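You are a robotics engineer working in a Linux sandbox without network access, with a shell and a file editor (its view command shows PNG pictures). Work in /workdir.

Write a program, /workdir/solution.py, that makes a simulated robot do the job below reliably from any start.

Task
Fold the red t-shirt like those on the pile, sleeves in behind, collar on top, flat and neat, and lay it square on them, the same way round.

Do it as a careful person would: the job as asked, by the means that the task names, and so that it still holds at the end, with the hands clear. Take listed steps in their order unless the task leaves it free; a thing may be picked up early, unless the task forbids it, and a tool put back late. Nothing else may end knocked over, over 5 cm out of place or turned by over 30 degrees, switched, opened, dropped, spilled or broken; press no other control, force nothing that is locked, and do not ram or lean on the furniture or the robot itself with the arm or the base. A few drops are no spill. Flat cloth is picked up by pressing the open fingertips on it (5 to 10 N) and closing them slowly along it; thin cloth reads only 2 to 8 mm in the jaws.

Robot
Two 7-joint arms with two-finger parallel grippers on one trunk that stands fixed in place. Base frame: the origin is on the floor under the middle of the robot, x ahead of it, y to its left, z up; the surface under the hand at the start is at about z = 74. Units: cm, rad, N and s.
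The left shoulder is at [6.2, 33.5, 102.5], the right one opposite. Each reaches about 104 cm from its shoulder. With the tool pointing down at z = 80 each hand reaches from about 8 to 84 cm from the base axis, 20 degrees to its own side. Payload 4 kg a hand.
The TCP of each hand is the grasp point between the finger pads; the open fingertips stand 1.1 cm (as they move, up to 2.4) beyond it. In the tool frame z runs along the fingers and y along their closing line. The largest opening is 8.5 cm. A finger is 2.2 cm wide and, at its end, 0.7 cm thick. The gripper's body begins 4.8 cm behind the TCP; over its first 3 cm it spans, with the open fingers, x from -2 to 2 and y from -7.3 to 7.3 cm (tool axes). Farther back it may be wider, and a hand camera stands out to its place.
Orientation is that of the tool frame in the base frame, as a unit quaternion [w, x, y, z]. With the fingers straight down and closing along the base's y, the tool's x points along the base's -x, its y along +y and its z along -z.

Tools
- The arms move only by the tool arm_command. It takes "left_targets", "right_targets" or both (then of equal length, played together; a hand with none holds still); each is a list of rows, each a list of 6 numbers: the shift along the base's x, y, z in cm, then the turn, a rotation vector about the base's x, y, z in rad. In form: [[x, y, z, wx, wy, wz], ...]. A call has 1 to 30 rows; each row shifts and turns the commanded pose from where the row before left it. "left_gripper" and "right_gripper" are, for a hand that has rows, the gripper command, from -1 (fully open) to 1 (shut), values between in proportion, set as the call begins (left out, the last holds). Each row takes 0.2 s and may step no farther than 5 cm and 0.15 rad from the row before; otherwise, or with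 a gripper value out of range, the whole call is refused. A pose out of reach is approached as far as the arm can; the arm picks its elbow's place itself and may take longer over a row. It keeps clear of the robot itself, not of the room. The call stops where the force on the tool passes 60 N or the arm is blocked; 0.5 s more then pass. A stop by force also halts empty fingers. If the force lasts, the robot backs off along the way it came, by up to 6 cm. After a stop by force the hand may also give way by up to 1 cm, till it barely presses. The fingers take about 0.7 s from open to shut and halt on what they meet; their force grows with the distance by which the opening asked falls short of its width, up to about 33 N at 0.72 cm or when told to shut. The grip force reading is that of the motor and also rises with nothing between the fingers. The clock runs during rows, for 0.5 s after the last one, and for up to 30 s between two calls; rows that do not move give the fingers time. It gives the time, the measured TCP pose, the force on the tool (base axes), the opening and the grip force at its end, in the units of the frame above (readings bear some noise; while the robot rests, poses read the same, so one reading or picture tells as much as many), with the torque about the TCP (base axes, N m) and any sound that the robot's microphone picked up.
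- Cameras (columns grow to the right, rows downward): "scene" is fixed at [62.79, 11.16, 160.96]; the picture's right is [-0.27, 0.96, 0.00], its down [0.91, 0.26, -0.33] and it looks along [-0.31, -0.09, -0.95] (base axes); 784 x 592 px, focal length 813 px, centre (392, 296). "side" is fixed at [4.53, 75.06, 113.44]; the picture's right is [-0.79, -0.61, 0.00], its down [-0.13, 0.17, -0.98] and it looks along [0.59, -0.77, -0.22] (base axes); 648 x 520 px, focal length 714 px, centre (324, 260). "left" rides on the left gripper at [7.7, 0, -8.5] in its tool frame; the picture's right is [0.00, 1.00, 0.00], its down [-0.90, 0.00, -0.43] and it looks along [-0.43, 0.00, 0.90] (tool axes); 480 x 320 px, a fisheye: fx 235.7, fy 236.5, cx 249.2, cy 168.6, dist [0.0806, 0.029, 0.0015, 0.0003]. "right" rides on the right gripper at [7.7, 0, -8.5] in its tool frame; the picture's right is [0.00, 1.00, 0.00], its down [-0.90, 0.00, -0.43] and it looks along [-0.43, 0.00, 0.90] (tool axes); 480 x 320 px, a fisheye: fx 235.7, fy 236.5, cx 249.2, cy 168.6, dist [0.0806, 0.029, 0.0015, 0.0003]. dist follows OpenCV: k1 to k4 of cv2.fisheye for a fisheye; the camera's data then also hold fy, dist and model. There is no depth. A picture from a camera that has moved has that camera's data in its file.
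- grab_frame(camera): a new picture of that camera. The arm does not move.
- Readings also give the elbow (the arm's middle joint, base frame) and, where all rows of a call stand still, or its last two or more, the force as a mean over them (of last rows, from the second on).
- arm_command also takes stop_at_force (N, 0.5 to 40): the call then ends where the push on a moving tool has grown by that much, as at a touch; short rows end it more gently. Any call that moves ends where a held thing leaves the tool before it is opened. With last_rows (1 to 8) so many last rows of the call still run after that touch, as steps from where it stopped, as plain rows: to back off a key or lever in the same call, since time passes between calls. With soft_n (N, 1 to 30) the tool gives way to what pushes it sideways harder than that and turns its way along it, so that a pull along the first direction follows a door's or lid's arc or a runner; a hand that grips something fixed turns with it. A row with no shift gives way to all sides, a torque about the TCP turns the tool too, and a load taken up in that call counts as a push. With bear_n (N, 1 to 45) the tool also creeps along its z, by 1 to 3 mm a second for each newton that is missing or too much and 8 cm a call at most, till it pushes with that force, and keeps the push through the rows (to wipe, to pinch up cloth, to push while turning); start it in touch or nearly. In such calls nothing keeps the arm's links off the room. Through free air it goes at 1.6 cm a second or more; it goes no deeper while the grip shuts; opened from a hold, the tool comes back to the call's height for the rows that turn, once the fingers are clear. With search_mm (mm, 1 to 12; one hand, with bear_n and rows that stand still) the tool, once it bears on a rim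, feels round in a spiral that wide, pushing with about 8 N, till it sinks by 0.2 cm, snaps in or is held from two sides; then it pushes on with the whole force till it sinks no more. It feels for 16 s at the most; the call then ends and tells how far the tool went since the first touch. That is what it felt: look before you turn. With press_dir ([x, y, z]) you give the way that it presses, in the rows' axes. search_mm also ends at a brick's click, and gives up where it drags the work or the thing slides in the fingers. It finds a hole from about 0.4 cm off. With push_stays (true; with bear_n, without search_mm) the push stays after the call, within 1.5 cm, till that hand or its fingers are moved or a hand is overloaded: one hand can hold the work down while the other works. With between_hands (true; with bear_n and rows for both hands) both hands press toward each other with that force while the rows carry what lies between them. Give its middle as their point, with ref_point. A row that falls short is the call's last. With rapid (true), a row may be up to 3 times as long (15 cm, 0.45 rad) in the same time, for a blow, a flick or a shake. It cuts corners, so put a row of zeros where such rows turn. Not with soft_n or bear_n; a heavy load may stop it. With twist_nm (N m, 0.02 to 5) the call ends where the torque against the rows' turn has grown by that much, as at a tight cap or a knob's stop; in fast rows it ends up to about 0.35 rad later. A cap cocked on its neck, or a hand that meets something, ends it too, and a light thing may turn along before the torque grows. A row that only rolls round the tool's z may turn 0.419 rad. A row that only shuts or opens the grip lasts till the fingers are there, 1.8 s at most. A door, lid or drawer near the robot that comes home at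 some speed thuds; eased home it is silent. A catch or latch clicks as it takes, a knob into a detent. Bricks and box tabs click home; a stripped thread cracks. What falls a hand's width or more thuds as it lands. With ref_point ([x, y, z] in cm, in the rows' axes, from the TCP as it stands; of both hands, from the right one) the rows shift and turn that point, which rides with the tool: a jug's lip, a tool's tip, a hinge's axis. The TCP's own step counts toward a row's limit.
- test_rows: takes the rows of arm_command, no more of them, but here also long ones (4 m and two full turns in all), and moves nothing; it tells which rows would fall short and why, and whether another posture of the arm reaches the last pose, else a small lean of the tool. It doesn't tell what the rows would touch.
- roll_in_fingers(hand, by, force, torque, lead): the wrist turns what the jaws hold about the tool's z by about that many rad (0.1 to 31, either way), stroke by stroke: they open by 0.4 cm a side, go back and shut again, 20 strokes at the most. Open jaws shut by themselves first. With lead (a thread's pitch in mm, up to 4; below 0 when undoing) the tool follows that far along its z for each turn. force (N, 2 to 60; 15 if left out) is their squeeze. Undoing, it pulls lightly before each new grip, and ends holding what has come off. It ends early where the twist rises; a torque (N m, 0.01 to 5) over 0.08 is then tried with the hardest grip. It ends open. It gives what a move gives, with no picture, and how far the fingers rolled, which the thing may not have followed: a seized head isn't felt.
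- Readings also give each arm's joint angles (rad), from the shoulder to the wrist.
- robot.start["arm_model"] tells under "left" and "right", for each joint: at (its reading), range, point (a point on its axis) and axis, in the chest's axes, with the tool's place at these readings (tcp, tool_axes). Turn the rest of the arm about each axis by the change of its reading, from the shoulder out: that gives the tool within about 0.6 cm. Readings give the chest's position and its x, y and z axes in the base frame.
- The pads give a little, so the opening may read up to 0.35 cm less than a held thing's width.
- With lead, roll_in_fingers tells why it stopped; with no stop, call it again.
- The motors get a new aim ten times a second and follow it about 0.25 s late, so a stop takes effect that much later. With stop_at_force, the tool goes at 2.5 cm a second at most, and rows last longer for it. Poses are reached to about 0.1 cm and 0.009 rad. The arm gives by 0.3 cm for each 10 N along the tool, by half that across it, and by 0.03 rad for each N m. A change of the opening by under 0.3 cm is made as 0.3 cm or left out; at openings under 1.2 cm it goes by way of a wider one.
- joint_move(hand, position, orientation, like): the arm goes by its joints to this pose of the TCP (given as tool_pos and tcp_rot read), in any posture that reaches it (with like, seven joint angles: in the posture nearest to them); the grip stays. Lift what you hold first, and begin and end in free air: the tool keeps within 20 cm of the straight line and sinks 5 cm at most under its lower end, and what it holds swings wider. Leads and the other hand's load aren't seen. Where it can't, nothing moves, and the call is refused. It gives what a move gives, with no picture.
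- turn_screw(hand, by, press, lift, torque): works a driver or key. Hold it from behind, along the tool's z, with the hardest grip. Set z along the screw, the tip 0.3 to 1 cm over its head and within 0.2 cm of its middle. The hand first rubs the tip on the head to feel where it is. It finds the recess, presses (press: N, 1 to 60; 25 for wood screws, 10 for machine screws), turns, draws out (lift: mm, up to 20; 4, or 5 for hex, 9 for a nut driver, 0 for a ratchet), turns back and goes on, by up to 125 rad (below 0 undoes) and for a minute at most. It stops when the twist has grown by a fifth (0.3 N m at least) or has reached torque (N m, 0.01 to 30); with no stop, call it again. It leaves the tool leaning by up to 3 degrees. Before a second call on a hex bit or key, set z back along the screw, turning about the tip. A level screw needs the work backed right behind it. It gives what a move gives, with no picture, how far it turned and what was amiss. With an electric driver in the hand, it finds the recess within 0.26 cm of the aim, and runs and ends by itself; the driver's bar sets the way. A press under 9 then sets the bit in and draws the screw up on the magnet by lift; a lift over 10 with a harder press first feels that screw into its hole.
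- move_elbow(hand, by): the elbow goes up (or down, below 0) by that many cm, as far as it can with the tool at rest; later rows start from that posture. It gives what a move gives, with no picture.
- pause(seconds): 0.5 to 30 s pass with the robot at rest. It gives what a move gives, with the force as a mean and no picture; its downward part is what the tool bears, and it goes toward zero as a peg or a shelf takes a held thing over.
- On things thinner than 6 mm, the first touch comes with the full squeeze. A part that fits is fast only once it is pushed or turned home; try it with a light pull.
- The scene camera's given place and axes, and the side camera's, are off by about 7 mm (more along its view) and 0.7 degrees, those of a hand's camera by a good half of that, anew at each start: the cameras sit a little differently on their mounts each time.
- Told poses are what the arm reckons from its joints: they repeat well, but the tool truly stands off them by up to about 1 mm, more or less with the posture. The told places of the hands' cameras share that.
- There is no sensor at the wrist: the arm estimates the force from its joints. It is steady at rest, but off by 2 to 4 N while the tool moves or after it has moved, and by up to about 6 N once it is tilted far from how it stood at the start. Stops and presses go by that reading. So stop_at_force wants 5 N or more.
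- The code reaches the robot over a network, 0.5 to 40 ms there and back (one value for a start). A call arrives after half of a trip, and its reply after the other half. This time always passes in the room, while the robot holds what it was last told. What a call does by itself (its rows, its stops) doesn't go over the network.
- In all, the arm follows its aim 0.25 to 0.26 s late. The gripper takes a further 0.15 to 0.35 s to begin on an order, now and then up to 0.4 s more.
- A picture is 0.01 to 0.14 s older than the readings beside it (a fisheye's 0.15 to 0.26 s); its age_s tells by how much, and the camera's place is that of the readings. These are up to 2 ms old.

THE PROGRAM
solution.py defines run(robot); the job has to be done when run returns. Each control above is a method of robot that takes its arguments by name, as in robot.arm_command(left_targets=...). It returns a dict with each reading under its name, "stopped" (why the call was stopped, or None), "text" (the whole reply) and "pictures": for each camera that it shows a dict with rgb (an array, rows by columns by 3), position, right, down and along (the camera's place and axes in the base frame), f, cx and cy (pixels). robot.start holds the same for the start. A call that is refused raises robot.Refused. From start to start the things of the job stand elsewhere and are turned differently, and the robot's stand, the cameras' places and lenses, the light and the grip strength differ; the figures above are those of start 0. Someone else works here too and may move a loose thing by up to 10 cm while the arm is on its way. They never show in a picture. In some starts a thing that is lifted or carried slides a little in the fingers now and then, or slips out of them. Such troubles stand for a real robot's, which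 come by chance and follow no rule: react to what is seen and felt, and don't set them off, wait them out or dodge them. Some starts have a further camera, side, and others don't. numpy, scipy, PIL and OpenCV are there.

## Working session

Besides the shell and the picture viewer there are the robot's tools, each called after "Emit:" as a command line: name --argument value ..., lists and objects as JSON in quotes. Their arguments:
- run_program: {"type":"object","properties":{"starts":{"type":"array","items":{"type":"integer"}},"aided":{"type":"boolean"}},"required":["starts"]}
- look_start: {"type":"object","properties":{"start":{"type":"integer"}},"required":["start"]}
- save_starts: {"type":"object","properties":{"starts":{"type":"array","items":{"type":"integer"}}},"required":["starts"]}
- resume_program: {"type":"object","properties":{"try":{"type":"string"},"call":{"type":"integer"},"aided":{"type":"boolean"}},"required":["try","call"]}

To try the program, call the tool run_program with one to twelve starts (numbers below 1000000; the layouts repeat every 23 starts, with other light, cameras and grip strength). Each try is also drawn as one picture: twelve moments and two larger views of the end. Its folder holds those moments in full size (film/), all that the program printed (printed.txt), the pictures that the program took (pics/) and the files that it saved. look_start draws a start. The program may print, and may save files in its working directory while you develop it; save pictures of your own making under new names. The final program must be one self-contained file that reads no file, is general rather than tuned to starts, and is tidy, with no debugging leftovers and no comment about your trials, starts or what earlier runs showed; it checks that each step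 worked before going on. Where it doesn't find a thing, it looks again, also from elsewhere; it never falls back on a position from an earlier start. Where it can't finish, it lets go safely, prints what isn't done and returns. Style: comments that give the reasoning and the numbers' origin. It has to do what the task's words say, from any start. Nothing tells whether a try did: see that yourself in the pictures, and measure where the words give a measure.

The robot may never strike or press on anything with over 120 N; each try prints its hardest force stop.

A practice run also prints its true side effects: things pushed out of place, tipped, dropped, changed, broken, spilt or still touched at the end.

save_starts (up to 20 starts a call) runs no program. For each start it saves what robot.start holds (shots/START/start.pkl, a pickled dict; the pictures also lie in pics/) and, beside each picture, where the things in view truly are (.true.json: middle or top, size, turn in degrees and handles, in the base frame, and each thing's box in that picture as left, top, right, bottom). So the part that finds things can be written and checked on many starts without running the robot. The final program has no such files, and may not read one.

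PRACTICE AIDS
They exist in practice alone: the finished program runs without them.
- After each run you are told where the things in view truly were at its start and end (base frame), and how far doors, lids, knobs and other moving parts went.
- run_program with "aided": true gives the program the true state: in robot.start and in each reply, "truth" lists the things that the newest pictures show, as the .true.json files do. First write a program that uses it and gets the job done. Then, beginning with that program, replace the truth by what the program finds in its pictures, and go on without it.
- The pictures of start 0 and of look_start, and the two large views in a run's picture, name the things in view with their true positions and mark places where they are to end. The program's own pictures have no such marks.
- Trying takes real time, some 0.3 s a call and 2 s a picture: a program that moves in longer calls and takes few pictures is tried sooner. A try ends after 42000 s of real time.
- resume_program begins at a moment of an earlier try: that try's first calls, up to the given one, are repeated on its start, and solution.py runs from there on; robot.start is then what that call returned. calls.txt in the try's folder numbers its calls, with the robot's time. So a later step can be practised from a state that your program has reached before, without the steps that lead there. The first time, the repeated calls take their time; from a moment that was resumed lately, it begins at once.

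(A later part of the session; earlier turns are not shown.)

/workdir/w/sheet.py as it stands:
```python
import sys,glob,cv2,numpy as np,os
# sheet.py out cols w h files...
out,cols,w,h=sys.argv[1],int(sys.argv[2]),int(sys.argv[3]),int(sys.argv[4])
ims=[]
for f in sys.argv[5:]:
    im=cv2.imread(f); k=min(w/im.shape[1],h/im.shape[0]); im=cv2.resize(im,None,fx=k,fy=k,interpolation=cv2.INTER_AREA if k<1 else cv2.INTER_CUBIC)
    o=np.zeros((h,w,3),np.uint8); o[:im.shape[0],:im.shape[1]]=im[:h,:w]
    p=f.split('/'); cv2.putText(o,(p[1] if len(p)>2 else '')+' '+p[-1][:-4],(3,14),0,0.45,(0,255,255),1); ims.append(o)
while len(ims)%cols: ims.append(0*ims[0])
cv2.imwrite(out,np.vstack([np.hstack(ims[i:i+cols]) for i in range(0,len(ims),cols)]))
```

View /workdir/w/s.png

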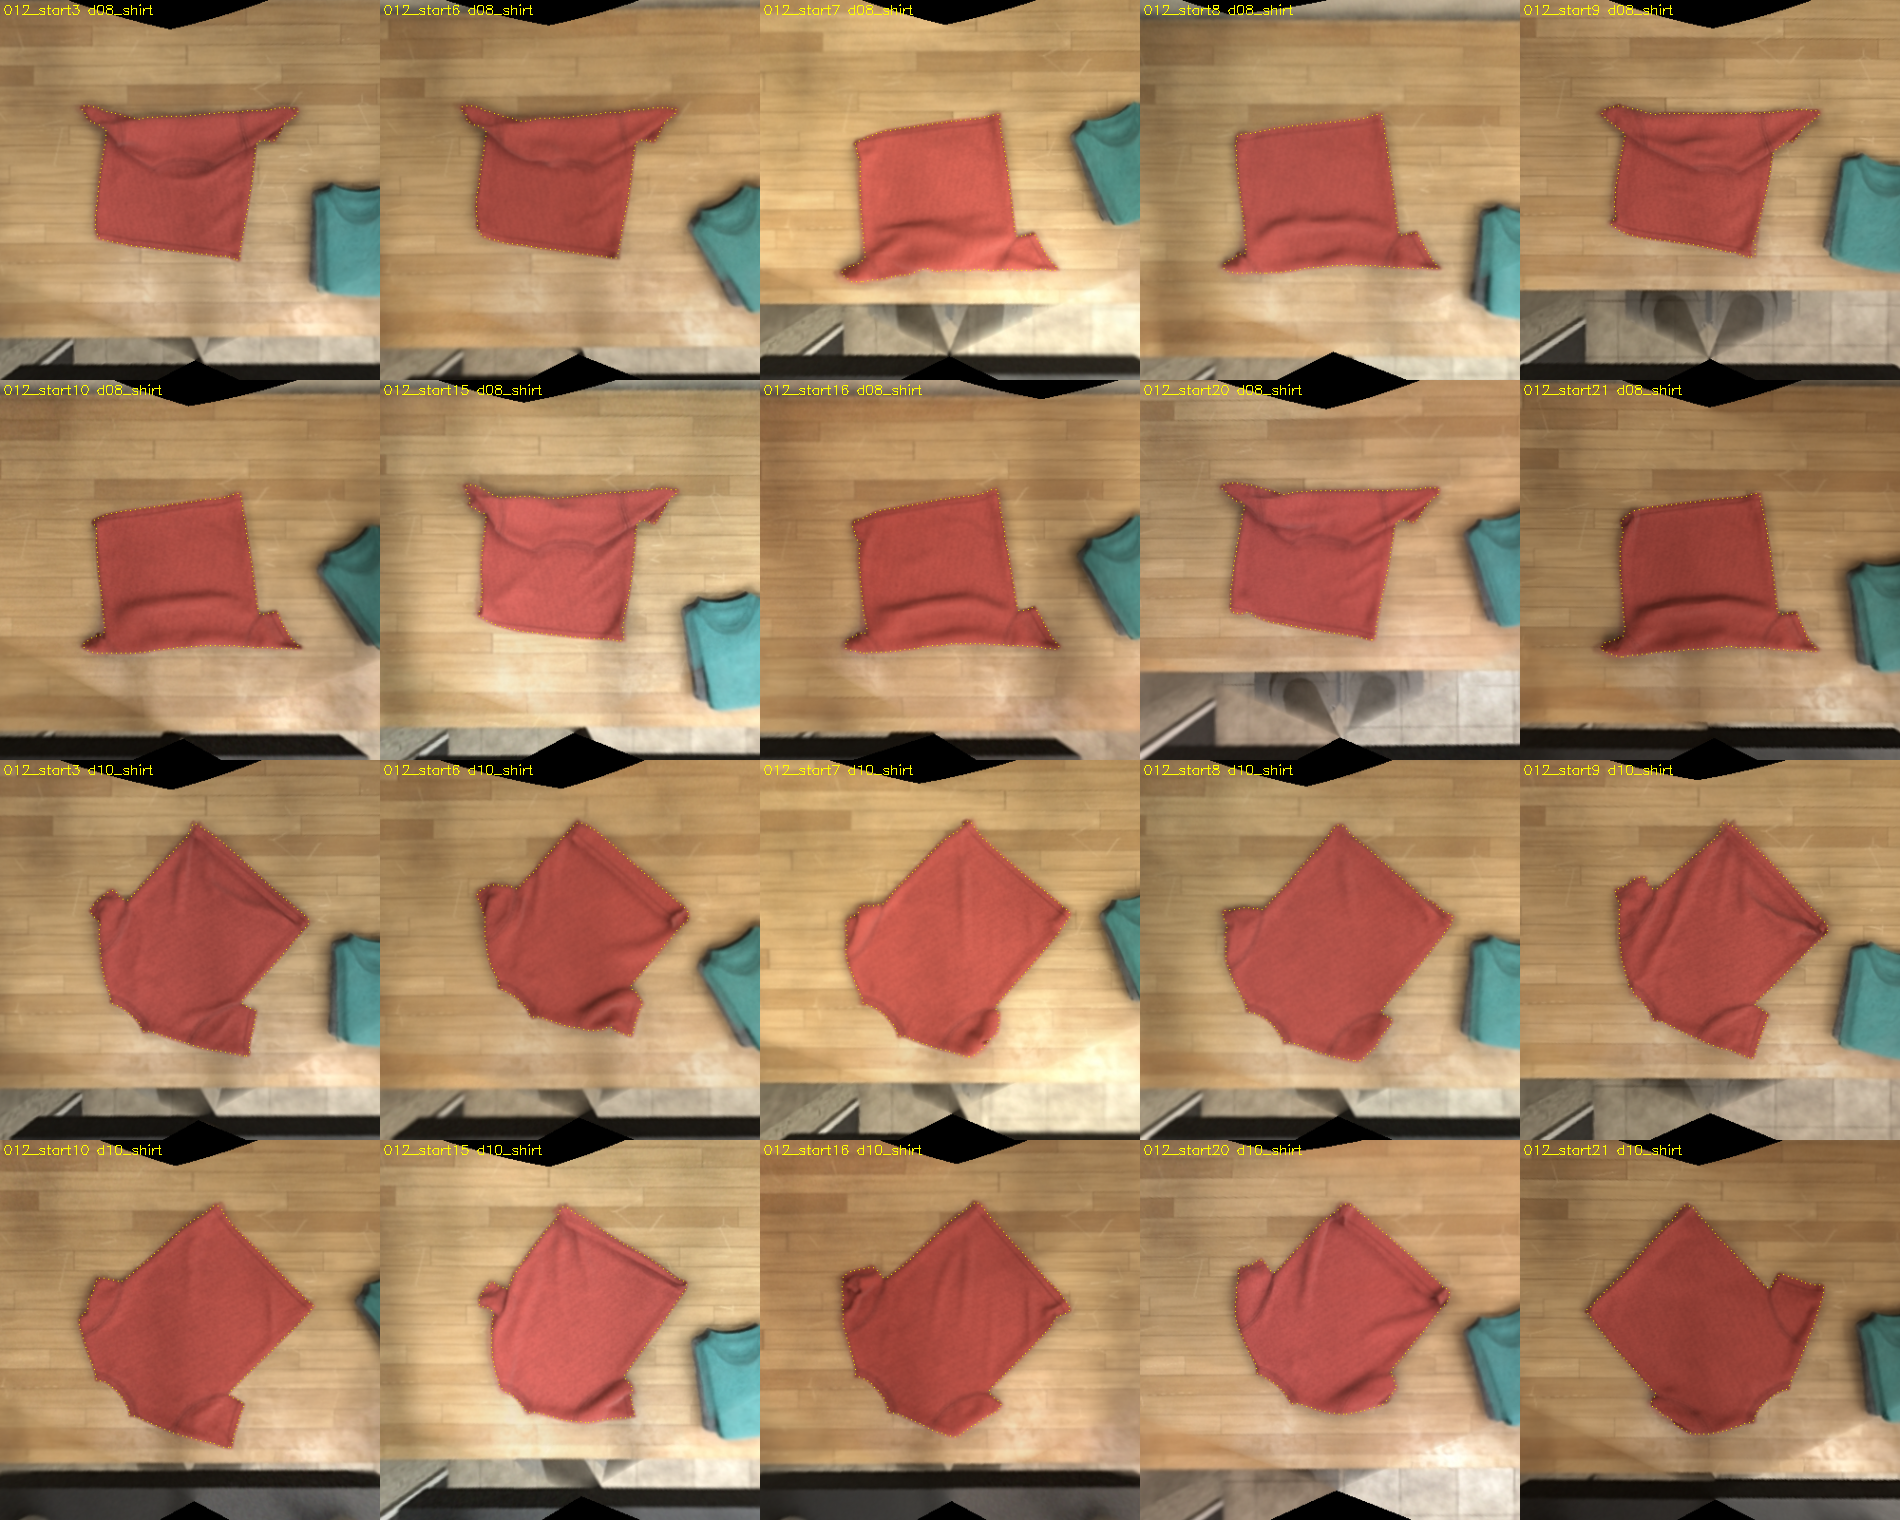

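View /workdir/w/s2.png

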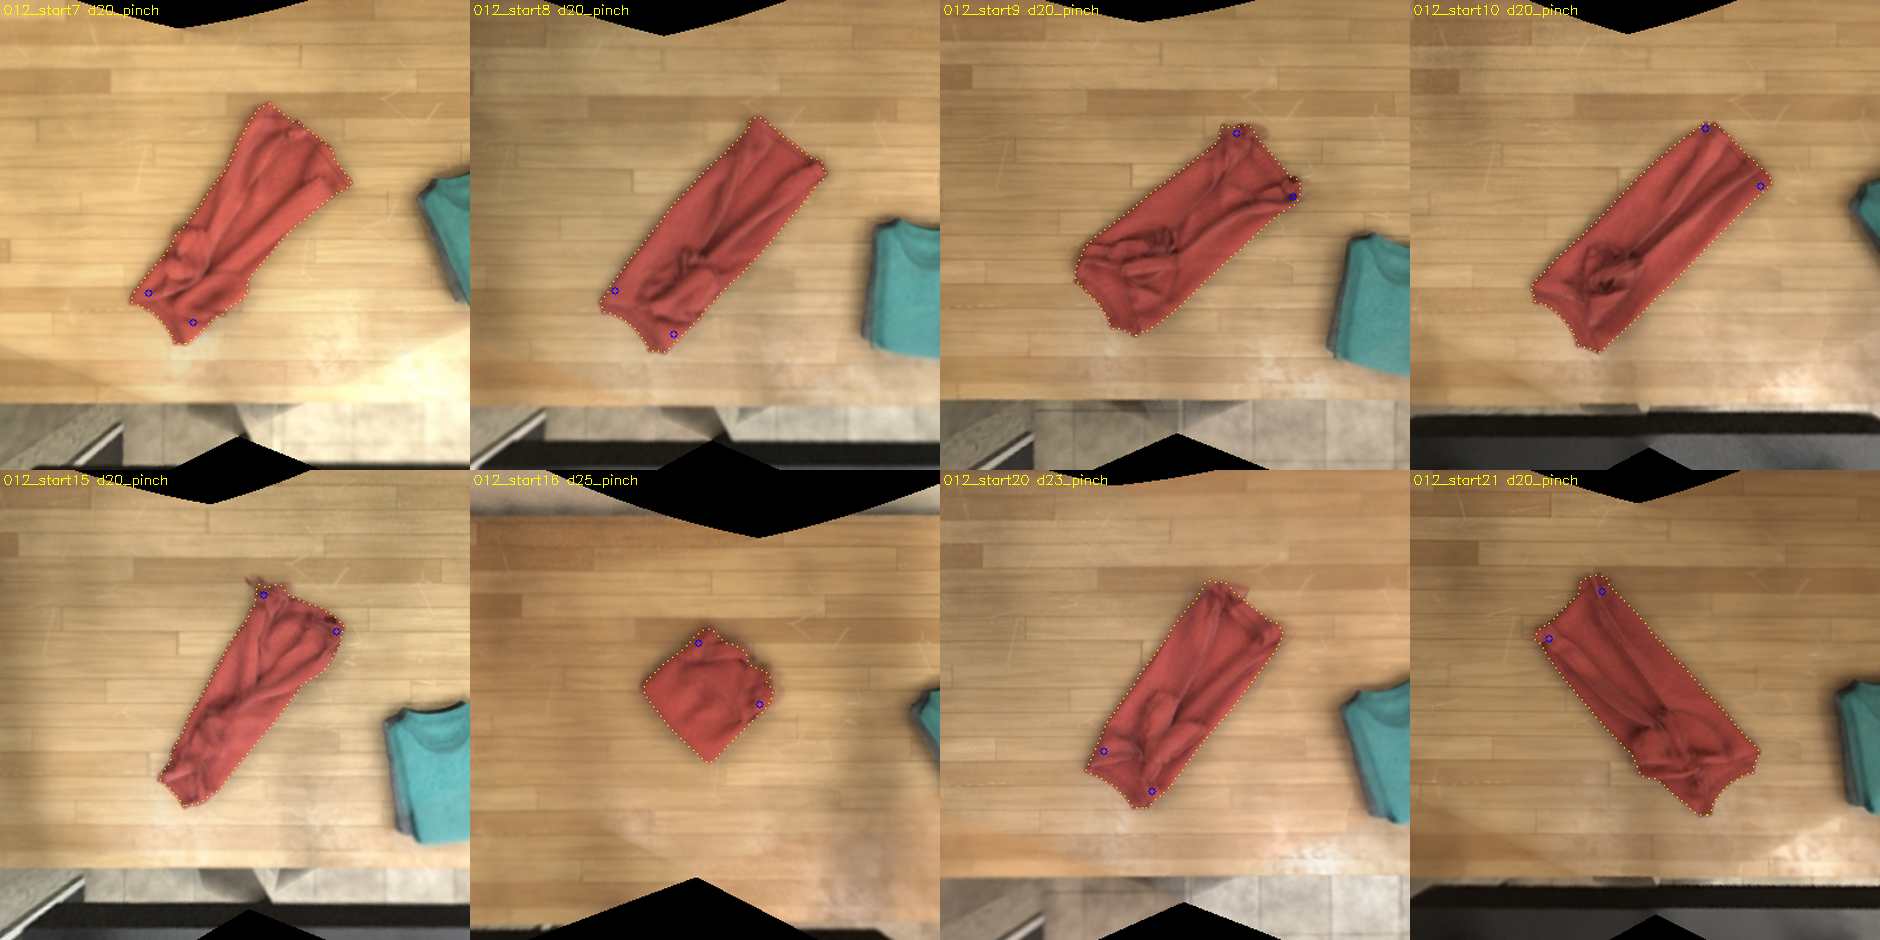

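```bash
cd /workdir; ls runs/012_start17 | tail -12; python3 w/sheet.py w/s.png 3 650 520 runs/012_start18/d2[1-4]*.jpg runs/012_start17/d*hanging*.jpg runs/012_start16/d22*.jpg runs/012_start16/d23*.jpg runs/012_start16/d19*.jpg; tail -22 runs/012_start16/log.txt | cut -c1-330; tail -30 runs/012_start16/calls.txt | cut -c1-150
```

```text
d17_shirt.png
d18_place_scene.jpg
d19_place_side.jpg
d20_pinch.png
d21_hanging_scene.jpg
d22_hanging_side.jpg
film
film.png
log.txt
pics
printed.txt
solution.py
  t=189.3 dt=1.1 rows=3 real=4  L [48.19,7.57,114.15] F[-1.4,0.0,-1.4] w=4.53 g=0.0 J[0.1,0.2,-0.3,1.4,-0.2,1.3,-0.1] R [50.56,-22.18,114.32] F[-0.3,0.9,-1.3] w=4.56 g=0.0 J[0.2,0.3,0.3,1.3,-0.3,1.5,0.2]
shirt area 298.0 TRUTH c[[66.9, -13.3, 75.2], [62.0, -17.8, 75.1], [63.6, -18.6, 76.0], [65.5, -16.8, 76.7]] n[61.3, -10.8, 77.1] open 0.21 top 80.7
   = place [62.04, -10.6, -0.79] misfit 0.27 size [18.44, 17.77] edges [[8.3, 8.1], [8.8, 8.7], [8.9, 8.9]] TRUTH c[[66.9, -13.3, 75.2], [62.0, -17.8, 75.1], [63.6, -18.6, 76.0], [65.5, -16.8, 76.7]] n[61.3, -10.8, 77.1] open 0.21 top 80.7
## lay_on_pile t 189.3 real 4707
  t=192.3 dt=3.0 rows=10 real=7  L [36.13,33.21,108.41] F[0.0,1.2,-0.7] w=4.53 g=0.0 J[-0.1,-0.0,-0.1,1.8,-0.0,1.4,0.0] R [48.49,-65.58,105.32] F[0.8,0.4,-0.5] w=4.56 g=0.1 J[-0.5,0.6,0.4,1.1,-0.3,1.5,1.8]
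  t=193.5 dt=1.2 rows=3 real=3  L [36.12,33.25,108.41] F[-0.1,1.0,-1.4] w=4.53 g=0.0 J[-0.1,-0.0,-0.1,1.8,-0.0,1.4,0.0] R [53.27,-59.06,105.35] F[0.2,-0.1,-0.4] w=4.56 g=0.1 J[-0.4,0.6,0.3,1.1,-0.3,1.5,1.6]
  t=198.1 dt=4.6 rows=20 real=13  L [36.13,33.23,108.41] F[-0.4,1.3,-1.3] w=4.53 g=0.0 J[-0.1,-0.0,-0.1,1.8,-0.0,1.4,0.0] R [57.4,-47.55,105.36] F[-0.6,0.6,-0.4] w=4.56 g=0.1 J[0.3,0.7,1.0,1.1,-0.5,1.6,-1.2]
  t=199.9 dt=1.8 rows=3 real=5  L [36.09,33.3,108.31] F[0.4,1.0,-1.4] w=4.53 g=0.1 J[-0.1,-0.0,-0.1,1.8,-0.0,1.4,0.0] R [55.07,-55.15,105.35] F[0.5,0.7,-1.4] w=4.56 g=0.1 J[0.1,0.7,1.0,1.1,-0.5,1.6,-1.1]
pile [54.7, -57.39, 0.5] 21.67 18.0 misfit 0.14 sure 1.95 err [-0.08, 0.05] 0.79
pinch left [70.41, -8.55] -0.79 right [59.88, -18.94] -0.79 TRUTH c[[66.9, -13.3, 75.2], [62.0, -17.8, 75.1], [63.6, -18.6, 76.0], [65.5, -16.8, 76.7]] n[61.3, -10.8, 77.1] open 0.21 top 80.7
  t=204.0 dt=4.1 rows=12 real=11  L [70.29,-8.22,84.68] F[-2.5,-0.3,-1.4] w=4.05 g=0.0 J[0.4,1.1,-0.4,0.7,0.1,1.0,0.3] R [59.46,-19.16,84.58] F[-0.3,-0.2,-2.0] w=4.05 g=0.1 J[0.6,0.7,0.6,1.6,-0.6,0.9,-0.5]
   unmoved 0.0
   unmoved 0.0
  t=205.3 dt=1.3 rows=4 real=53  L [70.46,-8.37,77.15] F[-2.4,0.6,4.2] w=4.08 g=1.6 J[0.4,1.3,-0.3,0.6,0.1,1.1,0.3] R [59.75,-19.05,77.3] F[-1.8,1.5,12.8] w=4.17 g=3.0 J[0.5,0.9,0.5,1.6,-0.7,0.7,-0.4]
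  t=206.7 dt=1.4 rows=1 real=98  L [70.35,-8.67,77.41] F[-3.2,-0.9,6.2] w=0.51 g=41.9 J[0.4,1.3,-0.3,0.6,0.1,1.1,0.3] R [59.99,-18.86,77.6] F[1.6,4.3,15.7] w=0.51 g=41.7 J[0.5,0.8,0.5,1.6,-0.7,0.7,-0.4]
   got (0.51, 41.9) (0.51, 41.7)
  t=217.9 dt=11.2 rows=27 real=453  L [43.16,-44.26,94.9] F[-0.4,-3.3,1.4] w=0.48 g=41.4 J[1.7,1.4,1.4,0.8,-0.4,0.7,-1.7] R [47.7,-60.57,95.35] F[0.1,5.7,-0.2] w=0.45 g=42.4 J[-1.8,1.1,-1.5,1.8,0.5,0.8,0.7]
      ! left hand out of reach, approached as far as the arm can: row 22 (row 22: the arm would meet the other arm; short by 1.0 cm and 0.052 rad)
      !! time: 217.9 | left_tool_pos: [43.16, -44.26, 94.9] | left_tcp_rot: [0.266, 0.837, 0.13, 0.46] | left_force: [-0.4, -3.3, 1.4] | left_moment: [0.08, 0.02, -0.04] | left_gripper_width: 0.48 | left_gripper_force: 41.4 | left_joint angles: [1.747, 1.388, 1.361, 0.794, -0.41, 0.724, -1.71] | left_elbow: [-0.31, -7.98, 109.5]
MISHAP out of reach
LATE
END real 5359
122 174.3 s grab_frame
123 177.2 s arm_command
124 177.2 s grab_frame
125 177.2 s grab_frame
126 178.5 s arm_command
127 180.1 s arm_command
128 183.8 s arm_command
129 185.7 s arm_command
130 188.2 s arm_command
131 188.2 s grab_frame
132 188.2 s grab_frame
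133 189.3 s arm_command
134 189.3 s grab_frame
135 189.3 s grab_frame
136 189.6 s grab_frame
137 189.6 s grab_frame
138 192.3 s arm_command
139 192.3 s grab_frame
140 193.5 s arm_command
141 193.5 s grab_frame
142 198.1 s arm_command
143 198.1 s grab_frame
144 199.9 s arm_command
145 199.9 s grab_frame
146 204.0 s arm_command
147 204.0 s grab_frame
148 204.0 s grab_frame
149 205.3 s arm_command
150 206.7 s arm_command
151 217.9 s arm_command
```

View /workdir/w/s.png

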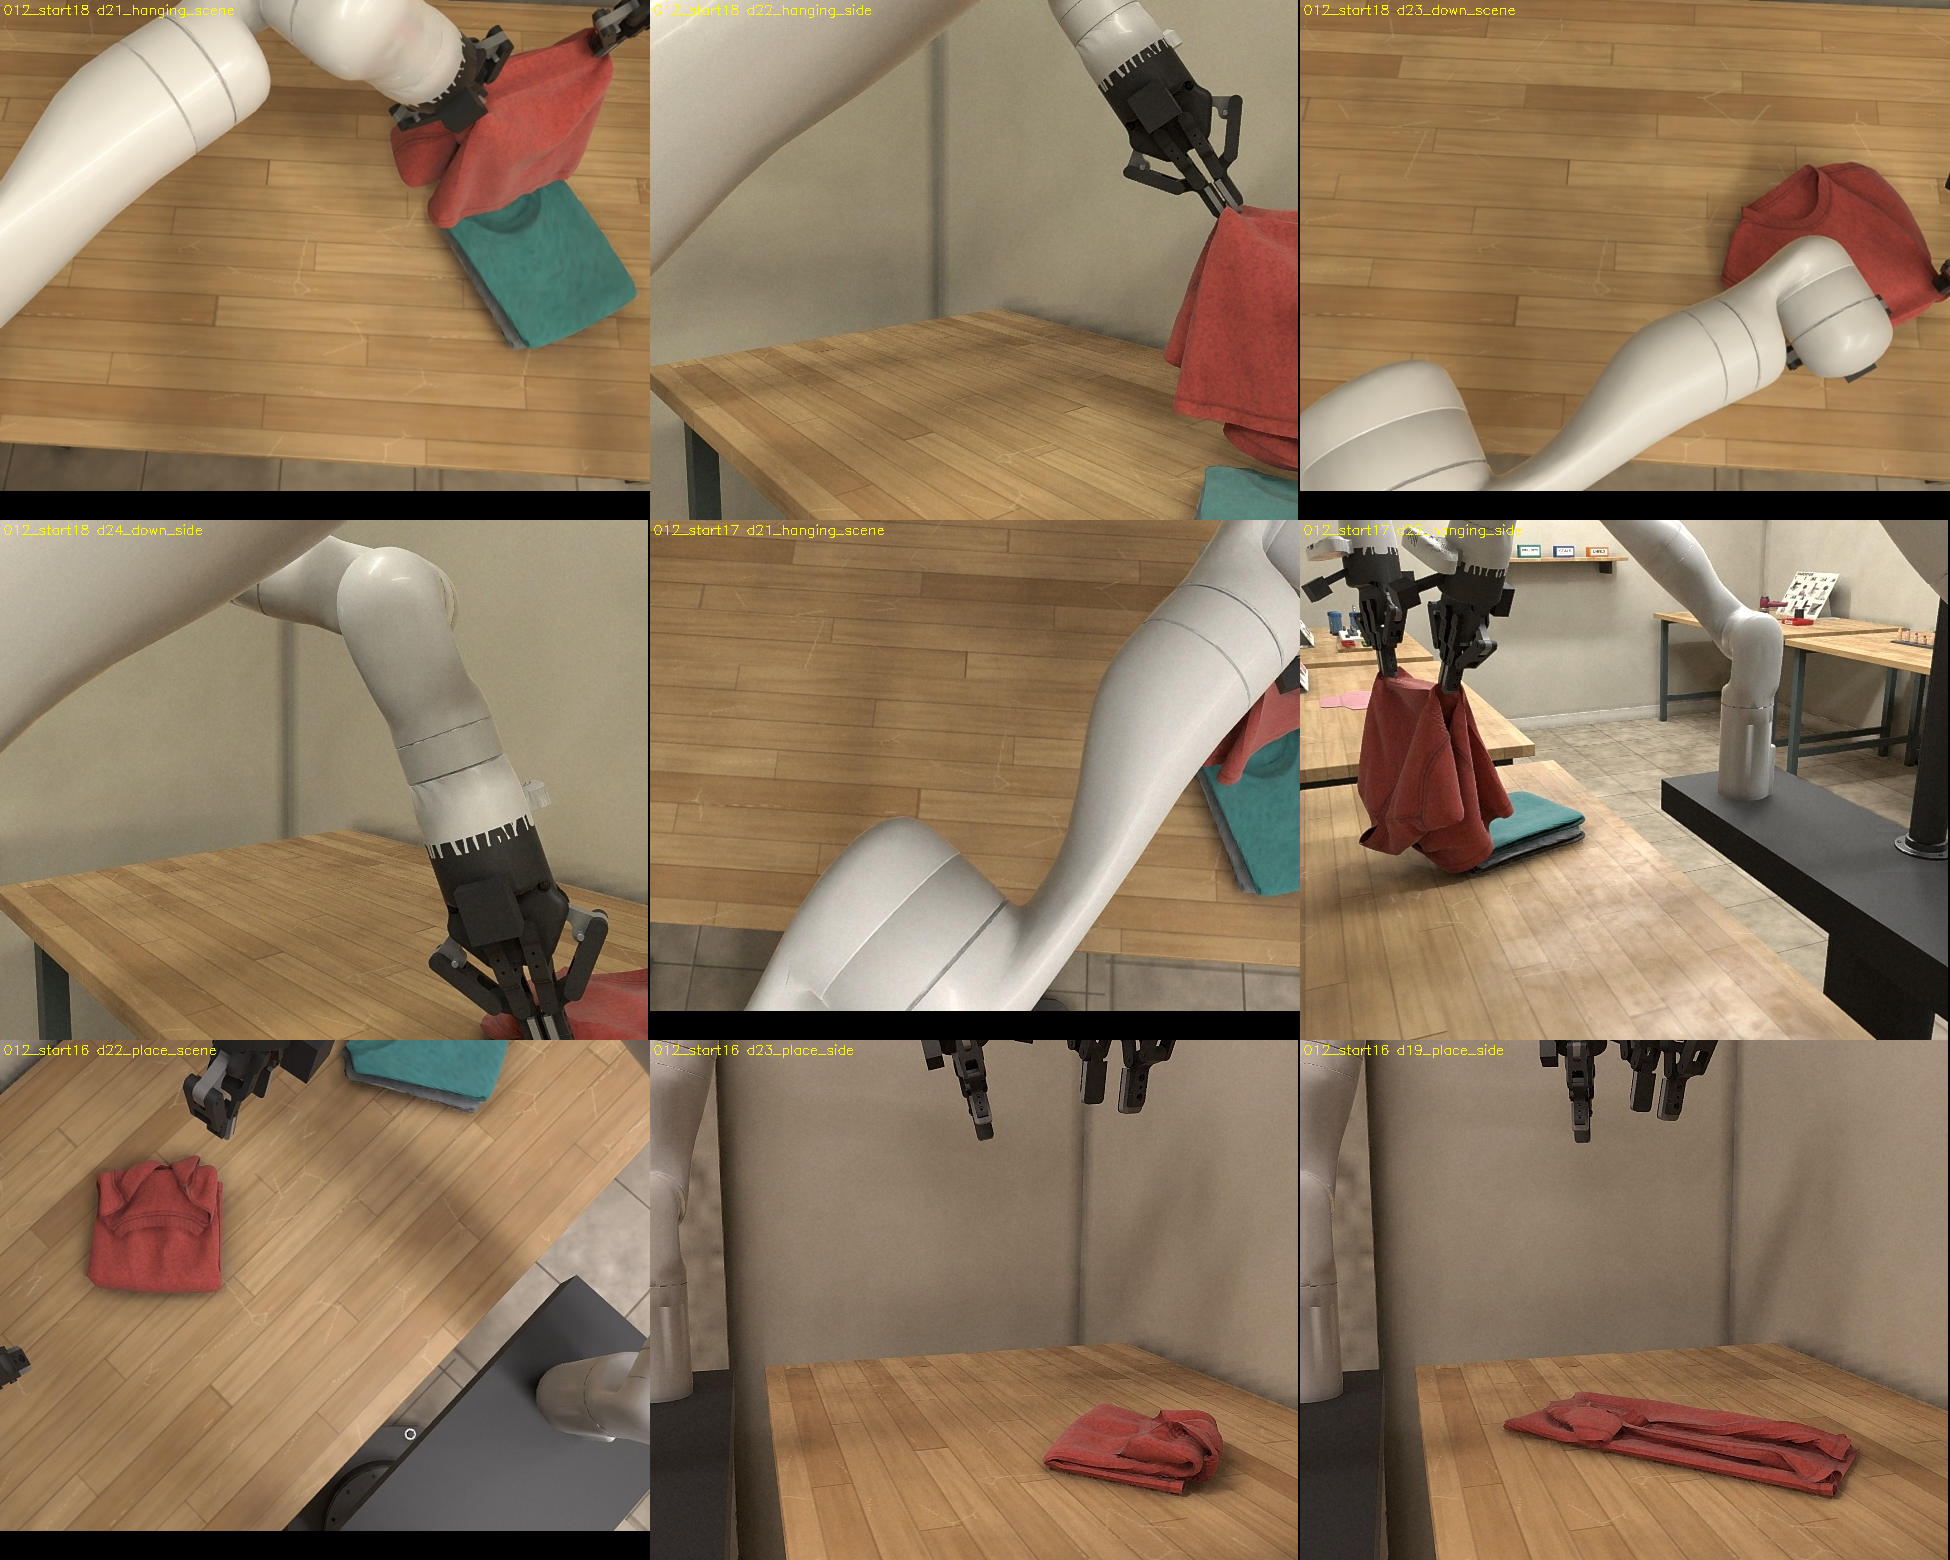

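```bash
cd /workdir; python3 - <<'E'
import cv2,numpy as np
rows=[]
for n in ('d12_pinch','d16_pinch','d20_pinch'):
    ims=[]
    for k in (7,8,10,16,21):
        im=cv2.imread(f'runs/012_start{k}/{n}.png')[60:350,55:345]
        im=cv2.resize(im,(390,390),interpolation=cv2.INTER_CUBIC); cv2.putText(im,f'{k} {n}',(3,14),0,0.5,(0,255,255),1); ims.append(im)
    rows.append(np.hstack(ims))
cv2.imwrite('w/s.png',np.vstack(rows))
E
python3 w/sheet.py w/s2.png 3 650 520 runs/012_start{7,8,10,16,21}/d15*.jpg  runs/012_start10/d19*.jpg; grep -A12 "## fold_side" runs/012_start8/log.txt | cut -c1-250 | tail -14
```

```text
--
## fold_side t 168.6 real 4479
pinch left [35.67, 2.35] -0.7 right [62.92, -14.64] -0.7 TRUTH c[[76.1, -0.4, 75.6], [64.1, -17.8, 74.2], [37.8, 1.7, 74.1], [47.3, 10.0, 75.2]] n[41.4, 20.9, 74.2] open 0.68 top 77.6
  t=171.8 dt=3.2 rows=8 real=9  L [35.63,2.52,83.32] F[2.5,2.2,-0.4] w=3.19 g=0.1 J[1.0,0.6,0.3,1.9,-0.2,0.7,0.1] R [63.0,-14.64,83.01] F[0.5,-1.4,-0.5] w=3.19 g=0.1 J[0.3,0.9,-0.0,1.2,0.0,1.1,-1.0]
   unmoved 0.0
   unmoved 0.0
  t=173.0 dt=1.2 rows=3 real=25  L [35.59,2.54,76.57] F[1.7,1.6,8.6] w=3.24 g=0.6 J[0.9,0.7,0.2,1.9,-0.3,0.5,0.1] R [63.11,-14.62,76.53] F[0.4,-1.3,7.5] w=3.19 g=0.5 J[0.3,1.0,-0.0,1.2,0.0,0.9,-1.0]
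  t=178.5 dt=5.5 rows=1 real=239  L [35.67,2.5,76.65] F[1.8,0.2,8.4] w=0.24 g=21.1 J[0.9,0.7,0.2,1.9,-0.3,0.5,0.1] R [63.2,-14.54,76.6] F[0.4,0.8,7.0] w=0.43 g=6.6 J[0.3,1.0,-0.0,1.2,0.0,0.9,-1.0]
   got (0.24, 21.1) (0.43, 6.6)
  t=180.9 dt=2.4 rows=6 real=109  L [45.28,14.15,77.71] F[2.7,1.4,1.0] w=0.24 g=20.9 J[0.5,0.7,0.1,1.9,-0.2,0.6,0.7] R [67.11,-9.91,77.39] F[0.2,0.5,1.5] w=0.36 g=6.1 J[0.4,1.1,0.1,0.9,-0.1,1.1,-1.3]
  t=183.6 dt=2.7 rows=4 real=54  L [45.3,14.05,89.6] F[2.4,2.2,-1.5] w=3.77 g=0.0 J[0.6,0.5,0.2,1.8,-0.1,0.9,0.6] R [67.1,-9.95,89.33] F[-0.2,-1.4,1.4] w=3.67 g=0.1 J[0.4,1.0,0.1,0.8,-0.1,1.4,-1.3]
  t=186.3 dt=2.7 rows=11 real=7  L [46.3,20.71,114.08] F[0.9,0.8,-0.9] w=3.77 g=0.1 J[0.4,-0.1,0.3,1.7,-0.3,1.1,0.3] R [47.7,-8.2,113.81] F[1.3,-0.8,-1.2] w=3.67 g=0.0 J[0.1,0.1,-0.4,1.6,-0.2,1.0,0.0]
  t=188.5 dt=2.2 rows=4 real=4  L [47.32,20.53,114.37] F[0.5,1.9,0.2] w=3.77 g=0.1 J[0.4,0.3,0.4,1.3,-0.4,1.7,0.2] R [48.63,-7.95,113.99] F[-0.9,-0.5,-0.1] w=3.67 g=0.1 J[0.2,0.4,-0.3,1.1,-0.1,1.6,-0.1]
shirt area 662.68 TRUTH c[[75.6, -1.1, 75.6], [66.6, -13.5, 75.2], [42.1, 9.1, 75.5], [46.8, 9.4, 75.2]] n[40.4, 19.8, 74.2] open 0.47 top 77.8
```

View /workdir/w/s.png

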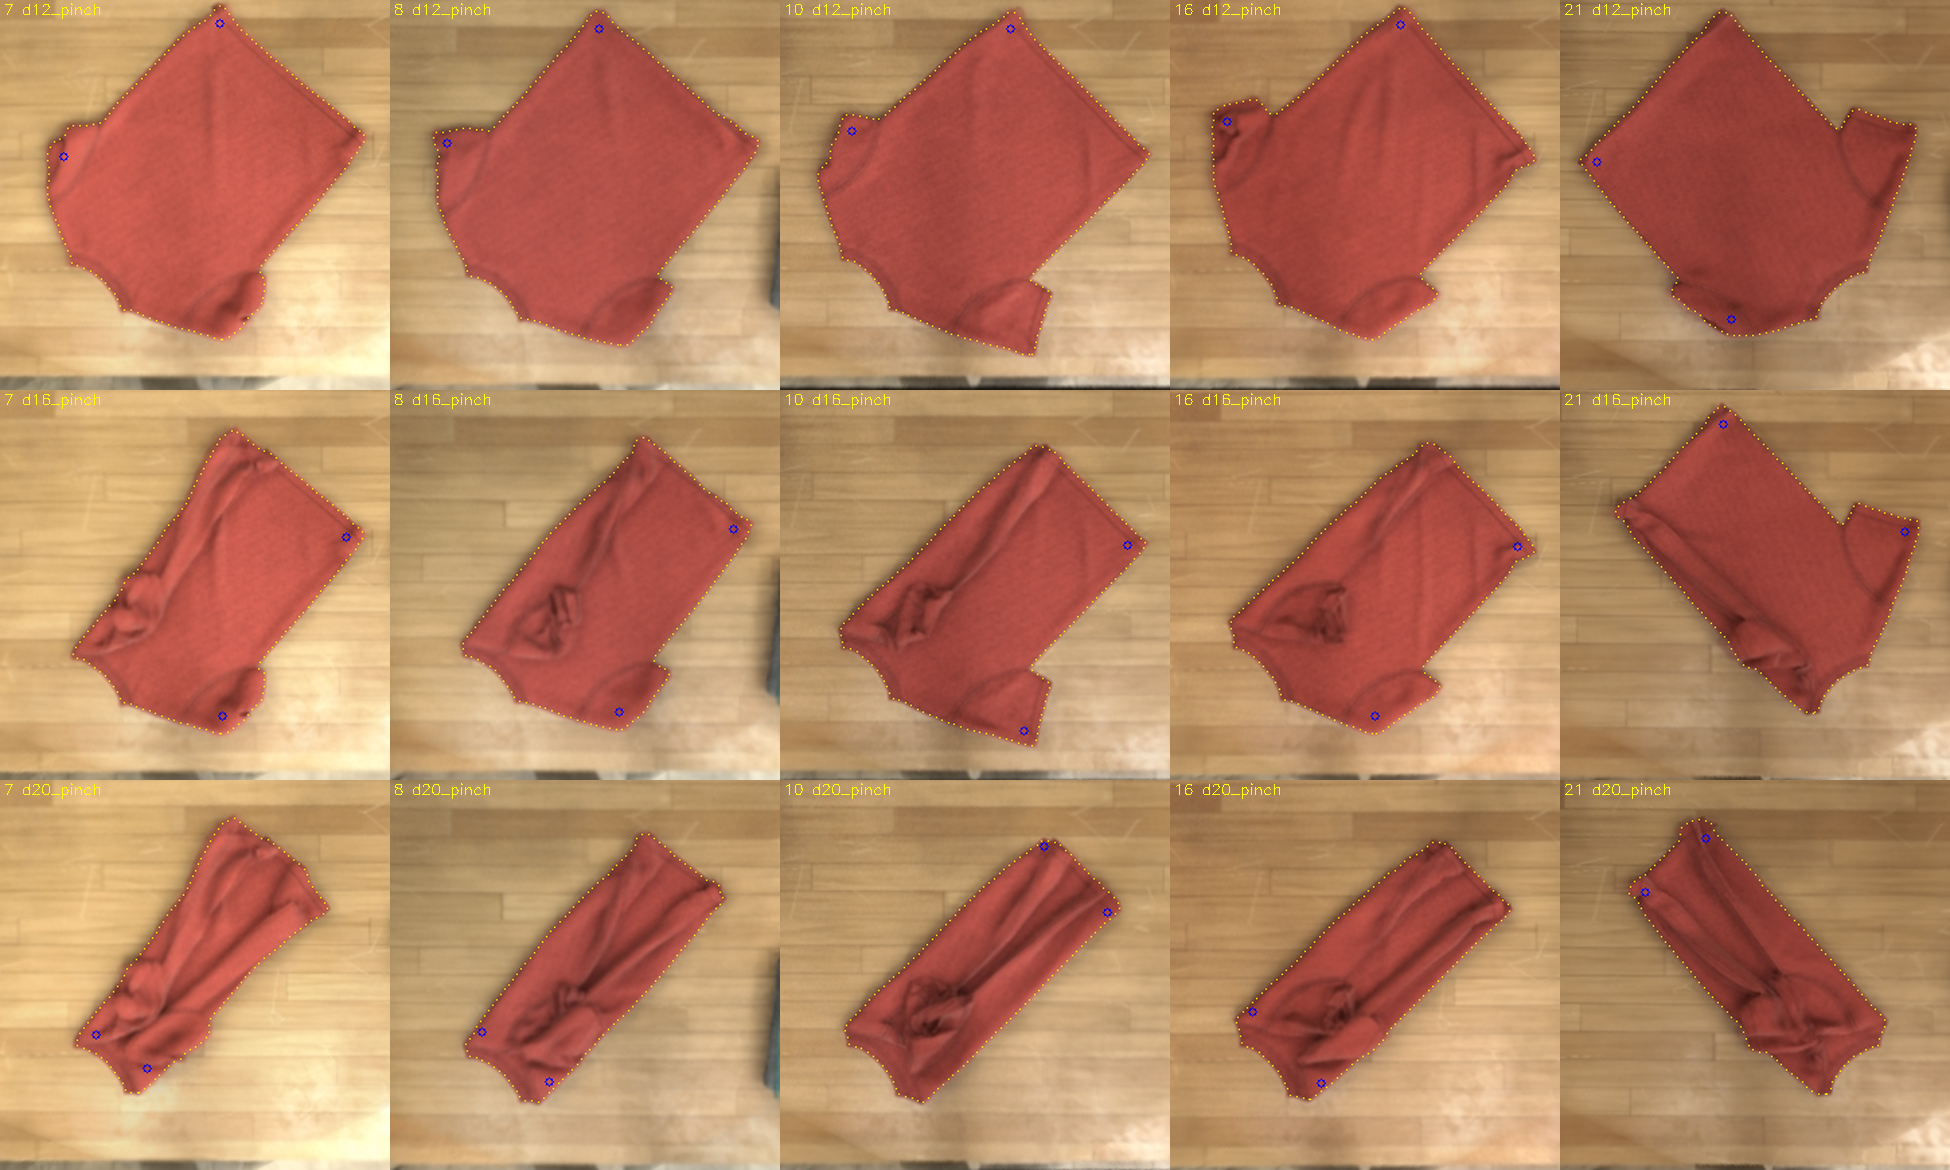

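```bash
cd /workdir; sed -n 112,124p runs/012_start16/calls.txt; grep -E "^(height|mount|pile|place)" runs/012_start16/log.txt; sed -n '/## fold_in_half/,/## lay_on_pile/p' runs/012_start16/log.txt | cut -c1-260; sed -n 105,155p w/b_vision.py; for k in 7 8 10 21; do grep -E "^(height|mount|pile|place)" runs/012_start$k/log.txt; done
```

```text
112 165.4 s arm_command
113 167.3 s arm_command
114 169.9 s arm_command
115 172.6 s arm_command
116 172.6 s grab_frame
117 172.7 s grab_frame
118 174.0 s arm_command
119 174.0 s grab_frame
120 174.0 s grab_frame
121 174.2 s grab_frame
122 174.3 s grab_frame
123 177.2 s arm_command
124 177.2 s grab_frame
height 73.97 [56, 30]
height 77.73 [55.66, -59.47]
mount [-0.58, 0.09, -0.46, 0.2, 0.18, 0.22] [0.08, 0.08, 0.33, -0.18, 0.29, -0.23]
pile [54.64, -57.41, 0.51] 21.71 17.78 misfit 0.16 sure 1.92 err [-0.15, 0.07] 1.03
place [60.0, -10.0, 0.0] cost 0.0
place [56.0, -18.0, 0.0] cost 0.0
place [50.0, 0.0, -0.8] cost 0.44
pile [54.7, -57.39, 0.5] 21.67 18.0 misfit 0.14 sure 1.95 err [-0.08, 0.05] 0.79
## fold_in_half t 174.0 real 4308
pinch left [44.93, 16.95] -0.81 right [34.35, 6.89] -0.81 TRUTH c[[69.1, -12.2, 76.1], [59.0, -20.6, 75.4], [40.3, 4.4, 75.3], [41.8, 4.5, 74.8]] n[36.9, 14.3, 74.2] open 0.5 top 77.6
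  t=177.2 dt=3.2 rows=8 real=8  L [45.15,17.06,84.48] F[-0.6,0.4,-1.6] w=3.99 g=0.1 J[0.1,0.6,-0.3,1.8,0.1,0.8,0.4] R [34.03,6.73,84.47] F[-0.5,-0.7,-0.6] w=3.99 g=0.0 J[1.3,0.6,0.4,1.8,-0.4,0.6,-1.5]
   unmoved 0.0
   unmoved 0.0
  t=178.5 dt=1.3 rows=4 real=23  L [45.14,17.02,76.58] F[-1.3,0.9,4.4] w=3.99 g=0.6 J[0.1,0.8,-0.3,1.9,0.1,0.6,0.4] R [34.03,6.79,76.58] F[-1.4,-0.4,5.1] w=4.05 g=0.5 J[1.2,0.7,0.3,1.9,-0.4,0.4,-1.4]
  t=180.1 dt=1.6 rows=1 real=69  L [45.07,16.87,76.68] F[-1.6,-1.3,4.4] w=0.39 g=42.5 J[0.1,0.8,-0.3,1.9,0.1,0.6,0.4] R [34.22,6.82,76.7] F[-0.4,0.6,6.2] w=0.36 g=42.3 J[1.2,0.7,0.3,1.9,-0.4,0.4,-1.4]
   got (0.39, 42.5) (0.36, 42.3)
  t=183.8 dt=3.7 rows=16 real=172  L [68.78,-8.01,78.82] F[-2.7,-0.1,1.4] w=0.36 g=41.8 J[0.4,1.2,-0.3,0.7,0.1,1.1,0.3] R [58.13,-18.62,78.63] F[1.1,0.4,-0.3] w=0.36 g=41.6 J[0.4,0.8,0.3,1.7,-0.5,0.7,-0.6]
  t=185.7 dt=1.9 rows=4 real=87  L [68.45,-7.8,90.47] F[-2.1,0.4,-2.2] w=4.53 g=0.0 J[0.4,1.0,-0.3,0.7,0.1,1.1,0.3] R [58.04,-18.61,90.55] F[0.4,1.0,-0.7] w=4.56 g=0.0 J[0.5,0.6,0.4,1.6,-0.4,0.9,-0.7]
  t=188.2 dt=2.5 rows=9 real=26  L [47.65,7.69,114.01] F[-1.3,-0.7,-0.2] w=4.53 g=0.1 J[0.1,0.1,-0.3,1.6,-0.3,1.0,0.0] R [50.01,-22.21,114.16] F[0.1,-0.6,-1.6] w=4.56 g=0.1 J[0.3,0.1,0.3,1.6,-0.3,1.2,0.3]
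  t=189.3 dt=1.1 rows=3 real=4  L [48.19,7.57,114.15] F[-1.4,0.0,-1.4] w=4.53 g=0.0 J[0.1,0.2,-0.3,1.4,-0.2,1.3,-0.1] R [50.56,-22.18,114.32] F[-0.3,0.9,-1.3] w=4.56 g=0.0 J[0.2,0.3,0.3,1.3,-0.3,1.5,0.2]
shirt area 298.0 TRUTH c[[66.9, -13.3, 75.2], [62.0, -17.8, 75.1], [63.6, -18.6, 76.0], [65.5, -16.8, 76.7]] n[61.3, -10.8, 77.1] open 0.21 top 80.7
   = place [62.04, -10.6, -0.79] misfit 0.27 size [18.44, 17.77] edges [[8.3, 8.1], [8.8, 8.7], [8.9, 8.9]] TRUTH c[[66.9, -13.3, 75.2], [62.0, -17.8, 75.1], [63.6, -18.6, 76.0], [65.5, -16.8, 76.7]] n[61.3, -10.8, 77.1] open 0.21 top 80.7
## lay_on_pile t 189.3 real 4707
        contours, _ = cv2.findContours(mask, cv2.RETR_EXTERNAL, cv2.CHAIN_APPROX_NONE)
        contour = max(contours, key=cv2.contourArea, default=None)
        if contour is None or cv2.contourArea(contour) * self.cell ** 2 < 40:
            return None
        return Shape(self, contour)

    def red(self):
        return self.shape(self.merged(redness) > 0.5)


class Shape:
    """A patch on a top view, with its outline running anticlockwise in steps of STEP."""

    STEP = 0.5

    def __init__(self, view, contour):
        self.view = view
        self.mask = cv2.drawContours(np.zeros(view.weight.shape, np.uint8), [contour], 0, 1, -1)
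        self.area = self.mask.sum() * view.cell ** 2
        self.middle = view.xy[self.mask > 0].mean(0)
        inner, outer = (cv2.distanceTransform(m, cv2.DIST_L2, 5) for m in (self.mask, 1 - self.mask))
        self.signed = (inner - outer - (self.mask - 0.5)) * view.cell
        points = view.origin + contour[:, 0, ::-1] * view.cell
        if cv2.contourArea(np.float32(points), True) < 0:
            points = points[::-1]
        points = sum(np.roll(points, k, 0) for k in range(-2, 3)) / 5
        self.outline = along_line(np.vstack([points, points[:1]]), self.STEP)

    def depth(self, points):
        """How far inside the outline the points lie (below 0: outside)."""
        return self.view.at(self.signed, points)

    def whole(self):
        """Whether the pictures show all round the patch."""
        unseen = np.pad(self.view.weight[1:-1, 1:-1] <= 0, 1, constant_values=True)
        return not (unseen & (self.signed > -1)).any()

    def edge(self, start, direction):
        """The point where a ray from inside leaves the patch."""
        ray = start + np.arange(0, 60, 0.1)[:, None] * direction
        return ray[np.argmax(self.depth(ray) < 0)]

    def corners(self, least=0.8):
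        """Indices of the outline's points where it turns by over `least` rad within 3.5 cm."""
        k = int(3.5 / self.STEP)
        turn = wrap(angle(np.roll(self.outline, -k, 0) - self.outline)
                    - angle(self.outline - np.roll(self.outline, k, 0)))
        around = np.max([np.roll(turn, shift) for shift in range(-k, k + 1)], 0)
        return np.flatnonzero((turn >= around) & (turn > least))

    def inside_of(self, tip, by):
height 74.02 [56, 38]
height 77.78 [62.19, -38.88]
mount [0.5, -0.15, 0.17, -0.03, 0.27, -0.1] [0.02, -0.12, -0.66, 0.05, -0.54, 0.15]
pile [61.3, -37.29, 0.38] 21.89 17.94 misfit 0.15 sure 2.05 err [-0.03, -0.08] 0.98
place [58.0, 4.0, 0.0] cost 0.0
place [56.0, 0.0, 0.0] cost 0.0
place [60.0, 6.0, -0.7] cost 5.45
height 73.98 [54, 48]
height 77.63 [46.19, -30.72]
mount [-0.14, 0.01, 1.01, 0.06, -0.44, 0.11] [-0.17, -0.08, -0.76, 0.29, -0.43, 0.14]
pile [46.81, -29.53, -0.11] 21.7 18.04 misfit 0.15 sure 2.02 err [-0.41, 0.12] -0.23
place [60.0, 8.0, 0.0] cost 0.0
place [62.0, 10.0, 0.0] cost 0.0
place [56.0, 8.0, -0.7] cost 2.6
height 74.01 [56, 38]
height 77.74 [53.52, -48.87]
mount [-0.19, -0.04, 0.67, 0.13, 0.03, 0.29] [-0.13, 0.32, -0.88, -0.13, 0.25, -0.45]
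pile [52.83, -47.6, 0.6] 21.79 17.89 misfit 0.15 sure 1.95 err [-0.19, 0.02] 0.59
place [60.0, -6.0, 0.0] cost 0.0
place [56.0, -8.0, 0.0] cost 0.0
place [50.0, 0.0, -0.8] cost 0.44
height 73.99 [56, 38]
height 77.67 [44.81, -40.28]
mount [0.33, -0.21, 0.78, 0.03, -0.02, 0.73] [-0.05, 0.23, -0.65, -0.03, -0.3, 0.46]
pile [44.78, -38.8, 0.13] 21.91 18.02 misfit 0.16 sure 1.91 err [-0.3, 0.14] -0.72
place [58.0, 0.0, 0.0] cost 0.0
place [54.0, 0.0, 0.0] cost 0.0
place [52.0, 2.0, 0.8] cost 1.69
```

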